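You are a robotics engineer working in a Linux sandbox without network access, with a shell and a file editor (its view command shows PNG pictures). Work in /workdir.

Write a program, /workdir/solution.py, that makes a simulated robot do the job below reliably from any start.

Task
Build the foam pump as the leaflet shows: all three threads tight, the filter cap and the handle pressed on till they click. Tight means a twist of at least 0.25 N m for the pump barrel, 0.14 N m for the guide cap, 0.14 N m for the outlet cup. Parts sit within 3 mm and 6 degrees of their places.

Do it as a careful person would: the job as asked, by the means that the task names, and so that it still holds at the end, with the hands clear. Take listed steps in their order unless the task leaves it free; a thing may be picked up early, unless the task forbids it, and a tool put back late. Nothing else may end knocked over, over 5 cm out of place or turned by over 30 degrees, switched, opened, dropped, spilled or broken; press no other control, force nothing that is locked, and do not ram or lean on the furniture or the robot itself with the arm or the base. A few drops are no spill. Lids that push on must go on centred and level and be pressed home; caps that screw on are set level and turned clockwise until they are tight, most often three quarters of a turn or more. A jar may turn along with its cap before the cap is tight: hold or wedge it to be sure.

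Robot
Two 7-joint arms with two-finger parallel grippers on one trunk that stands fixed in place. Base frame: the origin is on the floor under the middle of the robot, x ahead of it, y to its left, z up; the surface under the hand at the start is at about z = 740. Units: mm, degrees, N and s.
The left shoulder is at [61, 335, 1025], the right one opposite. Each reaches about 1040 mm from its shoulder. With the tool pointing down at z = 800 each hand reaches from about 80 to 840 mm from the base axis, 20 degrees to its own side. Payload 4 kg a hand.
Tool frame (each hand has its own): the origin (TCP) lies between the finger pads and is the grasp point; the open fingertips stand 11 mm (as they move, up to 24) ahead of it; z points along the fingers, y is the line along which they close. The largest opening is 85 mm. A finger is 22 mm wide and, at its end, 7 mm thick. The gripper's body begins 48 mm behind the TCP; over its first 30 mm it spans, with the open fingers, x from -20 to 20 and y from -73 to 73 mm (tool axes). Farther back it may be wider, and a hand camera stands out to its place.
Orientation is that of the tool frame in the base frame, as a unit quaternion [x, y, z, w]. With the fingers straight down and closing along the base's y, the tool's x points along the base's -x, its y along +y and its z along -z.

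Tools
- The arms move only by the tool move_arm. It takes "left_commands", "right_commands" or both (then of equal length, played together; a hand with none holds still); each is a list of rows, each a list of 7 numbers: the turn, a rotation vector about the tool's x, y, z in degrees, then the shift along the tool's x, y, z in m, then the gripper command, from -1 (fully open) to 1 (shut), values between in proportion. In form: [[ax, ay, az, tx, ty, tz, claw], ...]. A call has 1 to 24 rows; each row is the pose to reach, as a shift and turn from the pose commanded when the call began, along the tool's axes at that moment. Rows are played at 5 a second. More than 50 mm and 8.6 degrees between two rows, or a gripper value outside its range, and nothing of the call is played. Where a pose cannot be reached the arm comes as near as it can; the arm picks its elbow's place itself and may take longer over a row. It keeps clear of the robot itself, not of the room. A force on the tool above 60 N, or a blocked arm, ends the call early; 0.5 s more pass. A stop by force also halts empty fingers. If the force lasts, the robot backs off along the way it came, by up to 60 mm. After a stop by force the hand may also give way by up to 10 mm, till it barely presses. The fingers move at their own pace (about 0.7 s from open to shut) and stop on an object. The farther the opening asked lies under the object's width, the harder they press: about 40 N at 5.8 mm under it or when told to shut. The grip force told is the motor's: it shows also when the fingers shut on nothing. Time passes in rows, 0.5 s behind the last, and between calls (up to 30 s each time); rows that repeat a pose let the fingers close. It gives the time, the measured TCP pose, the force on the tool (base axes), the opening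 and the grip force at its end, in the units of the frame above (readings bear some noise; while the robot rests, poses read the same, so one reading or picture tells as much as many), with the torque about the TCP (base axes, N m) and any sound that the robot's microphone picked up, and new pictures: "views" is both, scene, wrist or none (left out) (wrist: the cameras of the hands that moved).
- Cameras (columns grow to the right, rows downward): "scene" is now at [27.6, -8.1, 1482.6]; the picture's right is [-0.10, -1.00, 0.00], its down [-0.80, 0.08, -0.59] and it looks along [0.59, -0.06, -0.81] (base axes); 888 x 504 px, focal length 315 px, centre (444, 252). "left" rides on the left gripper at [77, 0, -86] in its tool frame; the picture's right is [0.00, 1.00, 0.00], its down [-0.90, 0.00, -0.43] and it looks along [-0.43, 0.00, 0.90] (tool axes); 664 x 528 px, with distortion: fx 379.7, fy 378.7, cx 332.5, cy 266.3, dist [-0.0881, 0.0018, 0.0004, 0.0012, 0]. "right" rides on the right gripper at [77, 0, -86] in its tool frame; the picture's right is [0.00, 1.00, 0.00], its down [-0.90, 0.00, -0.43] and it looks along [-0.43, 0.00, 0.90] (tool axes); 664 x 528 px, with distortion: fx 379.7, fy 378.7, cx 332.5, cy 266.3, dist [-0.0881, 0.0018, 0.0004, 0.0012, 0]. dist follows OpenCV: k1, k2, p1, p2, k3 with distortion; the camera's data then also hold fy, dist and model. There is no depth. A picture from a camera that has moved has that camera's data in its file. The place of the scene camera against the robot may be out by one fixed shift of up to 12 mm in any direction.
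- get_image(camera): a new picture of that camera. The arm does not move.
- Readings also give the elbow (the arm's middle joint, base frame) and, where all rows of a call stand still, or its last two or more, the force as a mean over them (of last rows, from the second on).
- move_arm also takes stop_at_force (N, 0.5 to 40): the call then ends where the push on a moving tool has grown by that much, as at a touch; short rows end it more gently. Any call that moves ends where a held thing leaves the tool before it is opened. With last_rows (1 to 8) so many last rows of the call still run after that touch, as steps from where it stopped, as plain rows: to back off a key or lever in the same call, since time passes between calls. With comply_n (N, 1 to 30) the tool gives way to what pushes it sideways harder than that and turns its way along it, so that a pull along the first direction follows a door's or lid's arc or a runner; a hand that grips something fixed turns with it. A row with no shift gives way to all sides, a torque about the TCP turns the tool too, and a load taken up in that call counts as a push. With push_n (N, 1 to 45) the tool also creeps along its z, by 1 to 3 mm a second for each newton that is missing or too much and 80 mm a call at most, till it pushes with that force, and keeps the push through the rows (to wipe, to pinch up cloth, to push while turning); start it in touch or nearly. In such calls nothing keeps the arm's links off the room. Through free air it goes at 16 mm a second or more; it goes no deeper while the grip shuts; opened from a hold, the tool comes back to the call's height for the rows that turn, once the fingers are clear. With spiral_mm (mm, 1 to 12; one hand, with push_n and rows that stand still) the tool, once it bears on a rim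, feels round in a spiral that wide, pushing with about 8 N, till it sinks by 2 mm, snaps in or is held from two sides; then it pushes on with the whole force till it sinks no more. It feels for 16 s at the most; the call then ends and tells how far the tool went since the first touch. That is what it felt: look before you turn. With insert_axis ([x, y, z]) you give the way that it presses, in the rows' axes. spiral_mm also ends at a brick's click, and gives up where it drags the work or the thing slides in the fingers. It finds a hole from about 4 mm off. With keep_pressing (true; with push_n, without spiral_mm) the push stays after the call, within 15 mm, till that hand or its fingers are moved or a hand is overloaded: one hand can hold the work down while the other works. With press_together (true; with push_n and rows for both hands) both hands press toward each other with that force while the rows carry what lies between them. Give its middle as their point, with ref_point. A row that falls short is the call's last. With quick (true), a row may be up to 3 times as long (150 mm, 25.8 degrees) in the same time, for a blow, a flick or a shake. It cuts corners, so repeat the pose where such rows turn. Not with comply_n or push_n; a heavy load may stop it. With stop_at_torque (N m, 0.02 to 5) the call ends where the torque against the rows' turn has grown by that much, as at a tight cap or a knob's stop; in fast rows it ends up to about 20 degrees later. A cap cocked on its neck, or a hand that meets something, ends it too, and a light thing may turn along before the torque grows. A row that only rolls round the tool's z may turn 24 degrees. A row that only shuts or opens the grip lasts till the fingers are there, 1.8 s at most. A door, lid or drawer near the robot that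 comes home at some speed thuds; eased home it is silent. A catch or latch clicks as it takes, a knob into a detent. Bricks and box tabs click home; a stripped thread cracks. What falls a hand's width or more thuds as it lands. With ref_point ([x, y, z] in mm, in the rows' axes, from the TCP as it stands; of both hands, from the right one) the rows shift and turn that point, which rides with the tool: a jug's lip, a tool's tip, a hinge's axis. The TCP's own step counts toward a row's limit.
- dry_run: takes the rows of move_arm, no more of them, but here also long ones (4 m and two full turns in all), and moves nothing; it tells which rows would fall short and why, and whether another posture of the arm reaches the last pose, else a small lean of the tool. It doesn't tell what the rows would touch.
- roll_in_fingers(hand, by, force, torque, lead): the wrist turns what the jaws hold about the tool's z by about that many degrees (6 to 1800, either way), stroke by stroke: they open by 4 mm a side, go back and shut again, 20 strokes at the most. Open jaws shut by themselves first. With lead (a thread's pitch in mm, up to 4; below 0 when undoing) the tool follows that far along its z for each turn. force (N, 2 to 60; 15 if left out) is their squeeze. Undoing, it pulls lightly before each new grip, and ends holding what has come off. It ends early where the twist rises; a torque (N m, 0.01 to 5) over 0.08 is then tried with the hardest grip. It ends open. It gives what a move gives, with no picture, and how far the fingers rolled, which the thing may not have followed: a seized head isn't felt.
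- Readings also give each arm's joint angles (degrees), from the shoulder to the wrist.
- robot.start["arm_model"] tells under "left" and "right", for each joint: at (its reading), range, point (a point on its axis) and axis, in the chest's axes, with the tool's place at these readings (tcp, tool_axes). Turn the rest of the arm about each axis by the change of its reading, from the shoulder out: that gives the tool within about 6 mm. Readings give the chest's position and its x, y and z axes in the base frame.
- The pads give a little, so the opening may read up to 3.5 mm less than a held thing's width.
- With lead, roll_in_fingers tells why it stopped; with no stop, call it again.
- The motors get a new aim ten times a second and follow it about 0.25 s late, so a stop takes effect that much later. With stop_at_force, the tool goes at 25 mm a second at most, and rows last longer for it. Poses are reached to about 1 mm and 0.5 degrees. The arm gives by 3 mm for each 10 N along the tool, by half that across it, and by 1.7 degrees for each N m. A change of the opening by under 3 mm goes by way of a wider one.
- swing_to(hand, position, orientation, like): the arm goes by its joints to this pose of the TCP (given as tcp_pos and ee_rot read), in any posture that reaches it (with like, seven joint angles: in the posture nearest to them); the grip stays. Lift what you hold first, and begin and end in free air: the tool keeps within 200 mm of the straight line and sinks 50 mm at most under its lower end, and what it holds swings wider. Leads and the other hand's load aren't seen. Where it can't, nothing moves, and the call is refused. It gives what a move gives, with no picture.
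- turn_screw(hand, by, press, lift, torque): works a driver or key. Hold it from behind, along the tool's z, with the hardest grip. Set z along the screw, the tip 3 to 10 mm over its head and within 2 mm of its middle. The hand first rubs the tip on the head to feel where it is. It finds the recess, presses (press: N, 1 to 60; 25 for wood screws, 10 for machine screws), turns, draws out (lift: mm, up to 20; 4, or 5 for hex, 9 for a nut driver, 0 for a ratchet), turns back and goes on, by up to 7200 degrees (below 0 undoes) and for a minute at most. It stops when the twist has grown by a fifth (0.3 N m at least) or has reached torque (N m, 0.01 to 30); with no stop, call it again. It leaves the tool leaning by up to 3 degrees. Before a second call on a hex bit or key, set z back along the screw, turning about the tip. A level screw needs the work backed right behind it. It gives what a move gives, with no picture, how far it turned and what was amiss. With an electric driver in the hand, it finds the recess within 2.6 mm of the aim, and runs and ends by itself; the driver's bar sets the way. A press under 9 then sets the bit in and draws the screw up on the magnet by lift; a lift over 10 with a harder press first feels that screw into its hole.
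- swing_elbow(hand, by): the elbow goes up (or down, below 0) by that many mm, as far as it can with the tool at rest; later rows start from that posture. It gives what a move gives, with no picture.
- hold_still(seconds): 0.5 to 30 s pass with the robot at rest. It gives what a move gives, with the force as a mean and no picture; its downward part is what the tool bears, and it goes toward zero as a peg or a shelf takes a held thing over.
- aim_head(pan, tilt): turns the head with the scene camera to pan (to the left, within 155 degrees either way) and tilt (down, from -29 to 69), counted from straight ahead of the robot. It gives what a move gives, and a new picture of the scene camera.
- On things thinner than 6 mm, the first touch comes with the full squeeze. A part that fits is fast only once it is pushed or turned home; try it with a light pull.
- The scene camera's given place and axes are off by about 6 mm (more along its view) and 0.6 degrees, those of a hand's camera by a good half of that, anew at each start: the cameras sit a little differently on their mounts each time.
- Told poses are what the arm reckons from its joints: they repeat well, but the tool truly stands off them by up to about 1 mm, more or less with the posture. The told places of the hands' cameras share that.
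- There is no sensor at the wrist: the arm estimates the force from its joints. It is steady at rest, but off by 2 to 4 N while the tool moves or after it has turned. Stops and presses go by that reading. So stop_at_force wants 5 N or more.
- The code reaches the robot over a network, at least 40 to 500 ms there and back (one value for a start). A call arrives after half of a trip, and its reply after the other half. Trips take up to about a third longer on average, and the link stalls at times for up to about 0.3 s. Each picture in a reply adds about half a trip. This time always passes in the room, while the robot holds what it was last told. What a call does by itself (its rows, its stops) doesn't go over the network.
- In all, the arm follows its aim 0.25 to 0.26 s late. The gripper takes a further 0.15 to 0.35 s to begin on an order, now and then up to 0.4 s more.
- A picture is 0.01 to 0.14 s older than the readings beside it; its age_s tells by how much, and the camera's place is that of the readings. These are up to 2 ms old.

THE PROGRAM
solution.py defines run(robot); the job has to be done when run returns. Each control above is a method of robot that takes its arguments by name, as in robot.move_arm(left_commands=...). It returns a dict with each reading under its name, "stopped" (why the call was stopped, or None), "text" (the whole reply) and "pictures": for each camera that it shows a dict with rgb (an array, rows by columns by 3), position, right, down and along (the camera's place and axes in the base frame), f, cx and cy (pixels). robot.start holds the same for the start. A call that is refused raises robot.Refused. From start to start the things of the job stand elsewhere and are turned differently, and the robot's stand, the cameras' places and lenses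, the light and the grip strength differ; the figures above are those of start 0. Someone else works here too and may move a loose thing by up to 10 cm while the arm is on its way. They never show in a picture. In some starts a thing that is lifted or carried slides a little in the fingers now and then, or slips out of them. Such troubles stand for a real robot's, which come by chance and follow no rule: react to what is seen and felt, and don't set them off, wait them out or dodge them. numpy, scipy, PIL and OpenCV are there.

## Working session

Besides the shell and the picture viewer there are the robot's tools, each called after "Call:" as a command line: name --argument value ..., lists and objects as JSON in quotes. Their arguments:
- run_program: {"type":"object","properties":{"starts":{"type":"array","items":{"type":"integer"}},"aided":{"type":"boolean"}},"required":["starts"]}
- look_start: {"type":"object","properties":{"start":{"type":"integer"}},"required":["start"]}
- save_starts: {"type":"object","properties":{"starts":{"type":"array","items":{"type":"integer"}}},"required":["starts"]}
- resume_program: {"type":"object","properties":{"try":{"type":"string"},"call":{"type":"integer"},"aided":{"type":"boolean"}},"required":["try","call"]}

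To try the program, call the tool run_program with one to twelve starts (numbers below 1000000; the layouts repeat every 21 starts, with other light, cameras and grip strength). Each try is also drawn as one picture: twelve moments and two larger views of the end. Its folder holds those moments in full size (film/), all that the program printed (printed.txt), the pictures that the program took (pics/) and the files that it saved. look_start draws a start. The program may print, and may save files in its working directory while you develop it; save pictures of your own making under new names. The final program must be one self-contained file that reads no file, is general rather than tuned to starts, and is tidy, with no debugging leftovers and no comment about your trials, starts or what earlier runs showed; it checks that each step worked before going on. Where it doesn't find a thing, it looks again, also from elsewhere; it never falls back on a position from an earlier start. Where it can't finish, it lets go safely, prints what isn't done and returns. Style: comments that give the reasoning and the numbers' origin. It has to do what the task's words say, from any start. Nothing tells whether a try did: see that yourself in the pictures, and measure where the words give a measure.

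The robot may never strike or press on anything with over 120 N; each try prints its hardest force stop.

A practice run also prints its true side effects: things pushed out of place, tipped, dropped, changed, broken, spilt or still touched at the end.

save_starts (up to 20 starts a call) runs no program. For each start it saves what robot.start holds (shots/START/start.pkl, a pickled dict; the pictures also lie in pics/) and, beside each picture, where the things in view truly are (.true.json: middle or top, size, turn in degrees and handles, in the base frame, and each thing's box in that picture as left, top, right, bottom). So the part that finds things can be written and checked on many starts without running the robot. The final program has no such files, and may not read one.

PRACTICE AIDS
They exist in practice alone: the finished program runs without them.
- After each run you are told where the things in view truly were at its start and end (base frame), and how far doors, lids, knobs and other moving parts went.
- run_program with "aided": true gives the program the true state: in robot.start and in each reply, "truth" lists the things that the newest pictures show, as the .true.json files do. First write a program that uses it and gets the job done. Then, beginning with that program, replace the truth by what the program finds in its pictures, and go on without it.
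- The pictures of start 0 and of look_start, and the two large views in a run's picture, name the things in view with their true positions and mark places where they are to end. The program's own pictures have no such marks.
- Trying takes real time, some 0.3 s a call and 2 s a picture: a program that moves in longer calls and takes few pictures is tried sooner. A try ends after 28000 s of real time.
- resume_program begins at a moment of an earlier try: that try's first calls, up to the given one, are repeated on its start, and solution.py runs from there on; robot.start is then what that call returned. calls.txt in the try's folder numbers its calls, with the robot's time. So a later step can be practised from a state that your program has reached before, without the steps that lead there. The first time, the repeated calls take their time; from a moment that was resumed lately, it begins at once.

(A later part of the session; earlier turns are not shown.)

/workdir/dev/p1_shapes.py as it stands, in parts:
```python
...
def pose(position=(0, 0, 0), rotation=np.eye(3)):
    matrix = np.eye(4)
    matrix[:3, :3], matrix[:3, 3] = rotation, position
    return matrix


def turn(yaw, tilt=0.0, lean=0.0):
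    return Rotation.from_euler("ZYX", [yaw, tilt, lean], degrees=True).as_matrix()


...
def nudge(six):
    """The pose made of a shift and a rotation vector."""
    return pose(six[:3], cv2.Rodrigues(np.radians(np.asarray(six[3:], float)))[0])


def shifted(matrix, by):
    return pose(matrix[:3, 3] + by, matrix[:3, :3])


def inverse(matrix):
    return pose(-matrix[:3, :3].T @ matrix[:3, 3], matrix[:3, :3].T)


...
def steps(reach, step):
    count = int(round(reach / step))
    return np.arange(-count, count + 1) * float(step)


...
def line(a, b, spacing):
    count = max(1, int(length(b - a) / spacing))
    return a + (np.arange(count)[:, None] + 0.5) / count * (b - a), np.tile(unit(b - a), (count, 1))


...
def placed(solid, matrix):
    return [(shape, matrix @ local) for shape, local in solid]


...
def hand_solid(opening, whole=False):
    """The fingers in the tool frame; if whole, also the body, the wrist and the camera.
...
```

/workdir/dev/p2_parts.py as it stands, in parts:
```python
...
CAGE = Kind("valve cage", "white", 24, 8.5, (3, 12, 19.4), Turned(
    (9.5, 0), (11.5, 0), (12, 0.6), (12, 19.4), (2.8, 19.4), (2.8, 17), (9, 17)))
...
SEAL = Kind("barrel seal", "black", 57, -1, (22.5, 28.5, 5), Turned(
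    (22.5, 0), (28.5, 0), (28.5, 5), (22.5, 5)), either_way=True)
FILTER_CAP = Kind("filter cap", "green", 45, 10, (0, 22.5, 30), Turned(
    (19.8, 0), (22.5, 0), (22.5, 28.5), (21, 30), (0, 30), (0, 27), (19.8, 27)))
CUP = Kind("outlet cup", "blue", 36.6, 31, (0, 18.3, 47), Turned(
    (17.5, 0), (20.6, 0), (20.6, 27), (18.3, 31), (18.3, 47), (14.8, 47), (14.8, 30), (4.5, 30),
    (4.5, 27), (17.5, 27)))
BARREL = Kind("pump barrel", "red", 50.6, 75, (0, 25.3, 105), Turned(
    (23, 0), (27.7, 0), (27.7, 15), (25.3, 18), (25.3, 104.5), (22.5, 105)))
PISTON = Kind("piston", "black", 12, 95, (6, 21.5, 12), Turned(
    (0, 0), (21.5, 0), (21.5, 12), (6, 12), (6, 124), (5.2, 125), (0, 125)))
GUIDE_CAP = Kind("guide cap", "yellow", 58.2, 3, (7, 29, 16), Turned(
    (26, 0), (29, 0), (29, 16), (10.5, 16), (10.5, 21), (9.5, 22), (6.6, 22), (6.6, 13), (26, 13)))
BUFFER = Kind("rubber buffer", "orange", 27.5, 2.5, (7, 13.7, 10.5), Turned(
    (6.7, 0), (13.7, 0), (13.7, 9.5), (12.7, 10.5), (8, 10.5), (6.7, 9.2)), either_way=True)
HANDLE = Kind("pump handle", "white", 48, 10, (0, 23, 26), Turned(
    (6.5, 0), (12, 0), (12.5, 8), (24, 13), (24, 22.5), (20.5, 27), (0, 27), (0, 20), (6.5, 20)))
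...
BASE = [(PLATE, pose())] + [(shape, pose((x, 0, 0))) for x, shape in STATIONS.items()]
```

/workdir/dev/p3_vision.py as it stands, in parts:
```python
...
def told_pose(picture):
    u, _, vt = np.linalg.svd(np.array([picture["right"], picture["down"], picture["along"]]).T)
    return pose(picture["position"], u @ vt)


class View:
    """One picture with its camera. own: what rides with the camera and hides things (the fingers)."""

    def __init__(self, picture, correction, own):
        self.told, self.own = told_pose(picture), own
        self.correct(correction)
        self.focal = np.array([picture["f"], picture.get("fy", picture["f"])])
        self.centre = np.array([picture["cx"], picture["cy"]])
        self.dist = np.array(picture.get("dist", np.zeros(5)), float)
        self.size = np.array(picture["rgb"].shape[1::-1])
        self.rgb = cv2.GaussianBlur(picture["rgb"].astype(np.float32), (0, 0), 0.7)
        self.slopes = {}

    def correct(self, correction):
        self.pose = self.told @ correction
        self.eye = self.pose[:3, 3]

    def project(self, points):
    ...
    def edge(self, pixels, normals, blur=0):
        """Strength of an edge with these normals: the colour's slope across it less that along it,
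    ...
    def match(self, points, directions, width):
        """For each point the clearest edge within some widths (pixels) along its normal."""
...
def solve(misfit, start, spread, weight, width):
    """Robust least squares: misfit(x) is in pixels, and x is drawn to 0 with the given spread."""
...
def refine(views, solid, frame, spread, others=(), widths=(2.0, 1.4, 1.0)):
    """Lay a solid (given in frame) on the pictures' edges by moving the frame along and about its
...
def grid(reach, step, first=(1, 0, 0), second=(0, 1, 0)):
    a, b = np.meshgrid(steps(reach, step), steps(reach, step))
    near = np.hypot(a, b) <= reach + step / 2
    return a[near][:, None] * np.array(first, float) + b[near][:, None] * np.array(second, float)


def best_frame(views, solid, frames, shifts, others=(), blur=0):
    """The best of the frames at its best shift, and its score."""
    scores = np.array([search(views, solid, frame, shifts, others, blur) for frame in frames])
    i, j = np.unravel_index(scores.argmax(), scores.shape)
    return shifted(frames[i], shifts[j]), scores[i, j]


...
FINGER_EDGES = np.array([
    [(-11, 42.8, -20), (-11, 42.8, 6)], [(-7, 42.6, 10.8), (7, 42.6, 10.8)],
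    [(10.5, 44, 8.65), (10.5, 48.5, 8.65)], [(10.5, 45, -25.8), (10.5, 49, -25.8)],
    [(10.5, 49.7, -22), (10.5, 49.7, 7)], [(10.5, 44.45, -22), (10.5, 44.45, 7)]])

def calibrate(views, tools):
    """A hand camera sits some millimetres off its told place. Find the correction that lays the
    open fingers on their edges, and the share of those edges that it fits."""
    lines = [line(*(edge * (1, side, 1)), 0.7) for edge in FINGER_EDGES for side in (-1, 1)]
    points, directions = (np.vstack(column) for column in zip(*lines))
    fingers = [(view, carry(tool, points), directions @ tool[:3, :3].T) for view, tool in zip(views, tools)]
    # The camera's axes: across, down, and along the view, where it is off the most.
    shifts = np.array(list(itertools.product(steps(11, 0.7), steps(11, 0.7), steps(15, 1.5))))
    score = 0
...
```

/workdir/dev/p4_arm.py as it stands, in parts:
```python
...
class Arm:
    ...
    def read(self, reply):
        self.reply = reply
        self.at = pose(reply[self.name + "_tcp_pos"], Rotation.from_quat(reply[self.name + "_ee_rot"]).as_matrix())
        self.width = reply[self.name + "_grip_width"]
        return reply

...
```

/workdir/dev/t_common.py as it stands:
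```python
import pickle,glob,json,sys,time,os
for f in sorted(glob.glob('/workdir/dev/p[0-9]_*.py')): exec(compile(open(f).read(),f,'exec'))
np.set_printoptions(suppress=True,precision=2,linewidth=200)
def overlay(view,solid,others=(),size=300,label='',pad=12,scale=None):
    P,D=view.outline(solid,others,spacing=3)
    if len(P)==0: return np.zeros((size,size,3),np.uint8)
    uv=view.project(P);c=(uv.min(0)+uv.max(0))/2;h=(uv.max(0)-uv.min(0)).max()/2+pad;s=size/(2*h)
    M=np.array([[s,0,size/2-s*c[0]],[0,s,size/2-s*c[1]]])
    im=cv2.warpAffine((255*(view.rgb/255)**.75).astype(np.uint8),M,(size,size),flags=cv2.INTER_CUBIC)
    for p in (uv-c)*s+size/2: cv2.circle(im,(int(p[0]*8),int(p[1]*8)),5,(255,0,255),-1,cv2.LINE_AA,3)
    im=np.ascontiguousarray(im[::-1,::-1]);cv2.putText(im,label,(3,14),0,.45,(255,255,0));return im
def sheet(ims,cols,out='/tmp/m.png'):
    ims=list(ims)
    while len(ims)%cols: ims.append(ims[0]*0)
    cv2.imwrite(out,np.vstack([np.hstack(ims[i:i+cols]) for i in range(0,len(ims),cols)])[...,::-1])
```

```bash
cd /workdir/dev; cat > b6.py <<'EOF'
exec(open('t_common.py').read())
for st in range(12):
    s=pickle.load(open(f'../shots/{st}/start.pkl','rb'));o=''
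    for h in('left','right'):
        T=pose(s[h+'_tcp_pos'],Rotation.from_quat(s[h+'_ee_rot']).as_matrix());M=inverse(T)@told_pose(s['pictures'][h])
        o+=f"{M[:3,3]} {Rotation.from_matrix(M[:3,:3]).as_euler('xyz',degrees=True)} {s[h+'_ee_rot']} | "
    print(st,o)
p=s['pictures']['right'];print({k:p[k] for k in p if k!='rgb'})
S=pickle.load(open('../runs/005_start6/shots.pkl','rb'))
for s in S:
    if s['tag'].endswith(('_a','_b')):
        M=inverse(pose(*s['poses'][s['hand']]))@told_pose(s['pic']);print(s['hand'],s['tag'],M[:3,3],Rotation.from_matrix(M[:3,:3]).as_euler('xyz',degrees=True))
EOF
python3 b6.py
```

```text
0 [ 76.8   -0.45 -86.5 ] [-25.52   0.05  89.95] [0.001, 1.0, 0.0, 0.0] | [ 76.27   0.55 -85.55] [-25.52   0.05  89.97] [0.001, 1.0, 0.0, -0.001] | 
1 [ 77.1   0.2 -86.6] [-25.42  -0.01  90.  ] [0.0, 1.0, 0.0, 0.0] | [ 76.73  -0.8  -85.35] [-25.39   0.03  90.05] [0.0, 1.0, 0.0, 0.001] | 
2 [ 76.4   0.1 -86.8] [-25.53  -0.05  89.98] [0.0, 1.0, 0.0, 0.0] | [ 77.4   1.1 -85.5] [-25.56  -0.05  90.02] [0.0, 1.0, 0.0, 0.0] | 
3 [ 76.8  -0.2 -86.7] [-25.52   0.01  89.98] [0.0, 1.0, 0.0, 0.0] | [ 75.53   0.37 -85.15] [-25.44  -0.09  89.99] [0.0, 1.0, 0.001, 0.001] | 
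4 [ 76.4  -0.1 -86.7] [-25.49   0.09  89.92] [0.0, 1.0, 0.0, 0.0] | [ 76.2    0.65 -85.8 ] [-25.44   0.07  89.93] [0.001, 1.0, 0.0, 0.0] | 
5 [ 76.8  -0.4 -86.8] [-25.45  -0.02  90.  ] [0.0, 1.0, 0.0, 0.0] | [ 75.73  -0.45 -85.15] [-25.38   0.02  89.91] [0.001, 1.0, 0.0, 0.001] | 
6 [ 76.6   -0.25 -86.9 ] [-25.37  -0.1   89.91] [0.001, 1.0, 0.0, 0.0] | [ 75.73   0.05 -85.35] [-25.31  -0.04  89.91] [0.001, 1.0, 0.0, 0.001] | 
7 [ 76.4  -0.2 -87. ] [-25.47   0.08  90.02] [0.0, 1.0, 0.0, 0.0] | [ 75.2   0.7 -84. ] [-25.49   0.09  90.  ] [-0.002, 1.0, 0.0, 0.0] | 
8 [ 76.7   -0.35 -86.5 ] [-25.44  -0.    89.97] [0.001, 1.0, 0.0, 0.0] | [ 76.1   0.4 -85. ] [-25.41   0.    90.02] [0.0, 1.0, 0.0, 0.0] | 
9 [ 76.9   0.5 -86.4] [-25.47  -0.03  90.08] [0.0, 1.0, 0.0, 0.0] | [ 77.4   -0.65 -85.5 ] [-25.55   0.    89.97] [0.001, 1.0, 0.0, 0.0] | 
10 [ 76.93   0.35 -86.75] [-25.44  -0.03  89.97] [0.001, 1.0, 0.0, 0.001] | [ 77.5  -0.6 -85. ] [-25.51  -0.04  90.01] [0.0, 1.0, 0.0, 0.0] | 
11 [ 77.2   0.1 -86.8] [-25.43  -0.06  90.04] [0.0, 1.0, 0.0, 0.0] | [ 77.6  -0.9 -85. ] [-25.48  -0.07  90.  ] [0.0, 1.0, 0.0, 0.0] | 
{'position': array([ 456.8, -360.1, 1085.6]), 'right': array([-0.,  1., -0.]), 'down': array([0.9 , 0.  , 0.43]), 'along': array([ 0.43, -0.  , -0.9 ]), 'f': 379.7, 'cx': 332.5, 'cy': 266.3, 'fy': 378.7, 'dist': array([-0.09,  0.  ,  0.  ,  0.  ,  0.  ]), 'model': 'radial', 'age_s': 0.025}
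left cage_a [ 76.7   -0.45 -86.9 ] [-25.32  -0.09  89.98]
left cage_b [ 76.4   -0.35 -87.  ] [-25.31  -0.09  89.98]
left seal_a [ 76.95  -0.25 -86.86] [-25.32  -0.12  89.99]
left seal_b [ 76.95  -0.15 -86.96] [-25.34  -0.12  89.98]
left piston_a [ 76.93  -0.1  -86.96] [-25.35  -0.12  89.99]
left piston_b [ 76.83  -0.1  -86.86] [-25.35  -0.14  90.  ]
left barrel_a [ 76.29  -0.23 -86.96] [-25.37  -0.17  89.97]
left barrel_b [ 76.29  -0.1  -86.75] [-25.34  -0.17  89.99]
right buffer_a [ 75.77   0.18 -85.45] [-25.43  -0.08  89.98]
right buffer_b [ 76.17   0.18 -85.45] [-25.42  -0.06  90.  ]
right filter_a [ 75.97   0.45 -85.25] [-25.35  -0.13  89.94]
right filter_b [ 75.87   0.63 -85.25] [-25.37  -0.02  90.05]
right guide_a [ 75.83   0.23 -85.55] [-25.32  -0.03  89.99]
right guide_b [ 75.63   0.43 -85.15] [-25.35  -0.05  89.98]
right handle_a [ 75.9    0.45 -85.4 ] [-25.4   -0.12  90.03]
right handle_b [ 75.53   0.65 -85.35] [-25.3   -0.1   90.02]
right cup_a [ 75.83   0.35 -85.35] [-25.32  -0.12  89.97]
right cup_b [ 75.63   0.25 -85.45] [-25.32  -0.11  89.95]
right fcap_a [ 76.09   0.06 -85.17] [-25.35  -0.03  90.02]
right fcap_b [ 76.09   0.15 -85.07] [-25.33  -0.02  90.02]
```

```bash
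cd /workdir/dev; cat > b7.py <<'EOF'
exec(open('t_common.py').read())
R=pickle.load(open('/tmp/R.pkl','rb'))
MN=lambda h:pose((76.9,0,-86.7 if h[0]=='l' else -85.2),Rotation.from_euler('xyz',[-25.5,0,90],degrees=True).as_matrix())
for r in R:
    V=[View(s['pic'],pose(),placed(hand_solid(85),s['at'][s['hand']])) for s in r[1][:5]];T=[s['at'][s['hand']] for s in r[1][:5]]
    told=[v.told for v in V]
    for v,t in zip(V,T): v.told=t@MN(r[0][1])
    C,q=calibrate(V,T);print(r[0])
    for v,tl in zip(V,told):
        o=f'{tl[:3,3]-v.told[:3,3]}  '
        for k in (v.told,tl):
            v.told=k;v.correct(C)
            F,_=best_frame([v],BASE,[pose(r[2],turn(-90))],grid(4,.7));F,q=refine([v],BASE,F,[3,3,3,0,0,1]);o+=f'{F[:3,3]-r[2]} {q:.2f}   '
        print('      ',o)
EOF
python3 b7.py
```

```text
1l
       [ 0.24 -0.01  0.26]  [-0.6   0.28 -0.75] 0.81   [-0.5   0.19 -0.53] 0.81   
       [-0.56 -0.17 -0.12]  [-0.25 -0.49 -0.56] 0.80   [-0.93 -0.24 -0.51] 0.80   
       [-1.27  0.08 -0.05]  [ 0.31 -0.24 -0.3 ] 0.78   [-1.12  0.03 -0.3 ] 0.78   
1r
       [ 0.42 -0.33  0.28]  [0.51 0.05 0.41] 0.81   [ 0.86 -0.11  0.68] 0.81   
       [ 0.11 -0.97 -0.59]  [ 0.21 -0.33  1.26] 0.81   [ 0.26 -0.92  0.54] 0.81   
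       [ 0.15 -0.36  0.31]  [ 0.21 -0.29  0.36] 0.81   [ 0.3  -0.65  0.68] 0.81   
2l
       [ 0.29  0.09 -0.08]  [-0.58  0.42 -0.51] 0.79   [-0.1   0.33 -0.5 ] 0.79   
       [0.25 0.31 0.3 ]  [-0.03 -0.67 -0.73] 0.76   [ 0.56 -0.45 -0.42] 0.76   
       [1.34 0.35 0.13]  [ 0.18  0.02 -0.48] 0.82   [ 1.95  0.33 -0.49] 0.81   
2r
       [-0.15  0.59 -0.25]  [-0.35 -0.73  0.02] 0.82   [-0.48 -0.24 -0.23] 0.82   
       [-0.99  0.71  0.02]  [-0.31  0.42 -0.35] 0.79   [-0.7   0.77 -0.13] 0.79   
       [-0.69  1.44  0.75]  [ 0.49  0.14 -0.47] 0.85   [0.26 1.1  0.14] 0.85   
3l
       [0.7  0.19 0.17]  [-1.12 -0.34 -0.05] 0.76   [-0.45 -0.29  0.12] 0.76   
       [-0.29 -0.21  0.08]  [-0.45 -0.53  0.13] 0.81   [-0.36 -1.14  0.1 ] 0.81   
       [-0.53 -0.8   0.25]  [ 0.36 -0.32  0.17] 0.78   [ 0.06 -0.98  0.37] 0.78   
3r
       [ 1.22  0.37 -0.23]  [-0.06  0.45  0.37] 0.73   [1.18 0.74 0.12] 0.74   
       [ 0.91  0.29 -0.1 ]  [-0.02  0.35  0.16] 0.80   [1.08 0.62 0.09] 0.80   
       [ 0.88  0.5  -0.09]  [0.1  0.1  0.34] 0.81   [1.15 0.64 0.18] 0.81   
4l
       [-0.13 -0.23  0.03]  [ 0.33  0.38 -0.08] 0.86   [ 0.14  0.11 -0.07] 0.86   
       [-0.02  0.01 -0.09]  [-0.04 -0.26 -0.12] 0.84   [ 0.09  0.07 -0.05] 0.84   
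       [-0.22 -0.64 -0.42]  [ 0.58 -0.15  0.32] 0.84   [ 0.28 -0.06  0.  ] 0.84   
4r
       [ 0.47  0.34 -0.49]  [-0.81  0.41  0.29] 0.79   [-0.51  0.79 -0.25] 0.79   
       [0.21 0.29 0.  ]  [-0.45  0.53 -0.45] 0.80   [-0.06  1.05 -0.54] 0.80   
       [0.47 0.76 0.36]  [-0.41 -0.44 -0.41] 0.82   [ 0.19  0.46 -0.12] 0.82   
6l
       [-0.1  -0.55  0.  ]  [ 0.58 -0.42 -0.05] 0.73   [-0.   -1.25 -0.21] 0.73   
       [ 0.2 -0.3  0.2]  [ 0.11 -0.37 -0.22] 0.68   [-0.05 -1.02 -0.2 ] 0.69   
       [ 0.48 -0.24  0.06]  [0.44 0.09 0.05] 0.75   [ 0.09 -0.7  -0.31] 0.75   
       [-0.08 -0.1   0.02]  [ 0.13 -0.21 -0.18] 0.74   [-0.29 -0.55 -0.33] 0.73   
       [-0.04 -0.5  -0.1 ]  [0.18 0.23 0.09] 0.77   [-0.41 -0.5  -0.13] 0.77   
```

```bash
cd /workdir/dev; python3 - <<'EOF'
s=open('p3_vision.py').read()
s=s.replace('''    """One picture with its camera. own: what rides with the camera and hides things (the fingers)."""

    def __init__(self, picture, correction, own):
        self.told, self.own = told_pose(picture), own
        self.correct(correction)
''','''    """One picture with its camera's pose. own: what rides with the camera and hides things."""

    def __init__(self, picture, camera, own=()):
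        self.pose, self.own = camera, list(own)
''')
s=s.replace('''    def correct(self, correction):
        self.pose = self.told @ correction
        self.eye = self.pose[:3, 3]
''','''    @property
    def eye(self):
        return self.pose[:3, 3]
''')
i=s.index('def calibrate')
s=s[:i]+'''def calibrate(pictures, told):
    """A hand camera sits some millimetres off its told place on the hand. Find the place that lays
    the open fingers on their edges, and the share of those edges that it fits."""
    lines = [line(*(edge * (1, side, 1)), 0.7) for edge in FINGER_EDGES for side in (-1, 1)]
    points, directions = (np.vstack(column) for column in zip(*lines))
    views = [View(picture, told) for picture in pictures]
    lens = views[0]
    # In the camera's axes: across, down, and along the view, where it is off the most.
    shifts = np.array(list(itertools.product(steps(11, 0.7), steps(11, 0.7), steps(18, 1.5))))
    pixels = lens.project(points[::4] - (shifts @ told[:3, :3].T)[:, None])
    edges = [view.edge(pixels, lens.normals(points[::4], directions[::4]), blur=1.5) for view in views]
    x = np.r_[shifts[sum((edge / (edge + 0.06)).mean(axis=1) for edge in edges).argmax()], 0, 0, 0]
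    for width in (2.5, 1.5, 1.0):
        for view in views:
            view.pose = told @ nudge(x)
        pixels, normals, weight = map(np.concatenate, zip(*(view.match(points, directions, width) for view in views)))

        def misfit(trial):
            lens.pose = told @ nudge(trial)
            return ((np.tile(lens.project(points), (len(views), 1)) - pixels) * normals).sum(axis=1)

        # Points on one straight edge share their error, so each counts for little.
        x, error = solve(misfit, x, [5, 5, 5, 0.25, 0.25, 0.25], 0.1 * weight, width)
    return told @ nudge(x), float(np.mean((weight > 0) & (np.abs(error) < 0.9)))
'''
open('p3_vision.py','w').write(s)
EOF
cat > t3.py <<'EOF'
exec(open('t_common.py').read())
S=pickle.load(open('../runs/005_start6/shots.pkl','rb'));by={s['tag']:s for s in S}
cam={}
for h in('left','right'):
    ss=[s for s in S if s['hand']==h and s['tag'].endswith('_a')];cam[h],q=calibrate([s['pic'] for s in ss],inverse(pose(*ss[0]['poses'][h]))@told_pose(ss[0]['pic']))
def view(s): h=s['hand'];T=pose(*s['poses'][h]);return View(s['pic'],T@cam[h],placed(hand_solid(s['w'][h]),T))
P={'cage':(CAGE,414,13),'seal':(SEAL,565,249),'piston':(PISTON,546,391),'barrel':(BARREL,715,69),'buffer':(BUFFER,611,-237),'guide':(GUIDE_CAP,487,3),'handle':(HANDLE,705,-172),'cup':(CUP,589,-476),'fcap':(FILTER_CAP,726,-48)}
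ims=[]
for n in sys.argv[1:]:
    k,px,py=P[n];h=by[n+'_a']['hand'];V=[view(by[n+t]) for t in('_a','_b')]
    f=pose((px,py,758 if n=='seal' else 740))
    f,sc=best_frame(V,k.solid,[f],grid(6,.7))
    for v in V:
        g,q=refine([v],k.solid,f,[3,3,0,0,0,0]);g2,q2=refine([v],k.solid,f,[3,3,3,0,0,0]);print(n,g[:3,3],round(q,2),g2[:3,3],round(q2,2))
    ims.append(overlay(V[1],placed(k.solid,g),size=480,label=n))
    s=by[n+'_held'];T=pose(*s['poses'][h]);v=view(s)
    H0=inverse(shifted(T,[30,0,-130]))@g
    H,sc=best_frame([v],k.solid,[T@H0],grid(4,.5,T[:3,0],T[:3,2]))
    H,q=refine([v],k.solid,H,[2,2,2,2,2,0]);H=inverse(T)@H;print('   held',H0[:3,3],H[:3,3],H[:3,2]*57,q)
    ims.append(overlay(v,placed(k.solid,T@H),size=480))
    for t in('_side','_under60'):
        s=by[n+t];T=pose(*s['poses'][h]);v=view(s);oth=placed(hand_solid(s['w'][h]),T)
        F,sc=best_frame([v],k.solid,[T@H],grid(5,.5,v.pose[:3,0],v.pose[:3,1]),oth);F,q=refine([v],k.solid,F,[1,1,1,1,1,0],oth)
        print('   ',t,(inverse(T)@F)[:3,3],q)
        ims.append(overlay(v,placed(k.solid,F),oth,size=480))
sheet(ims,4)
EOF
python3 t3.py cage buffer handle cup
```

```text
cage [413.7   12.57 740.  ] 0.62 [414.68  12.63 737.38] 0.75
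cage [413.33  12.73 740.  ] 0.48 [414.86  12.65 737.16] 0.67
   held [ 1.3  -0.27 33.3 ] [-1.43 -0.21 35.86] [  1.42   0.61 -56.98] 0.6802030456852792
    _side [-1.03  0.03 33.59] 0.8188976377952756
    _under60 [ 0.02 -0.12 34.66] 0.7913907284768212
buffer [ 611.18 -236.71  740.  ] 0.6 [ 610.45 -236.7   742.  ] 0.63
buffer [ 611.36 -236.64  740.  ] 0.63 [ 610.53 -236.61  741.45] 0.68
   held [-0.01  0.82 26.3 ] [-0.88 -0.19 25.98] [  0.48   1.24 -56.98] 0.7555555555555555
    _side [-1.13  0.45 25.56] 0.6448598130841121
    _under60 [-0.27  0.49 25.33] 0.8588235294117647
handle [ 704.35 -172.57  740.  ] 0.61 [ 704.52 -172.56  739.39] 0.6
handle [ 704.48 -172.38  740.  ] 0.7 [ 704.59 -172.38  739.8 ] 0.7
   held [-0.48  0.02 40.5 ] [-0.39  0.17 41.25] [  0.79  -0.58 -56.99] 0.6559139784946236
    _side [-1.68 -0.43 40.08] 0.6383928571428571
    _under60 [ 0.18 -0.37 40.08] 0.6648351648351648
cup [ 588.55 -476.24  740.  ] 0.62 [ 588.06 -476.29  741.24] 0.67
cup [ 588.33 -476.26  740.  ] 0.65 [ 587.83 -476.28  740.9 ] 0.68
   held [-0.42 -0.46 55.3 ] [-0.02 -0.02 53.94] [  0.27  -0.01 -57.  ] 0.6711026615969582
    _side [-1.42  0.04 54.27] 0.5192307692307693
    _under60 [-0.52 -0.88 53.36] 0.6973995271867612
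```

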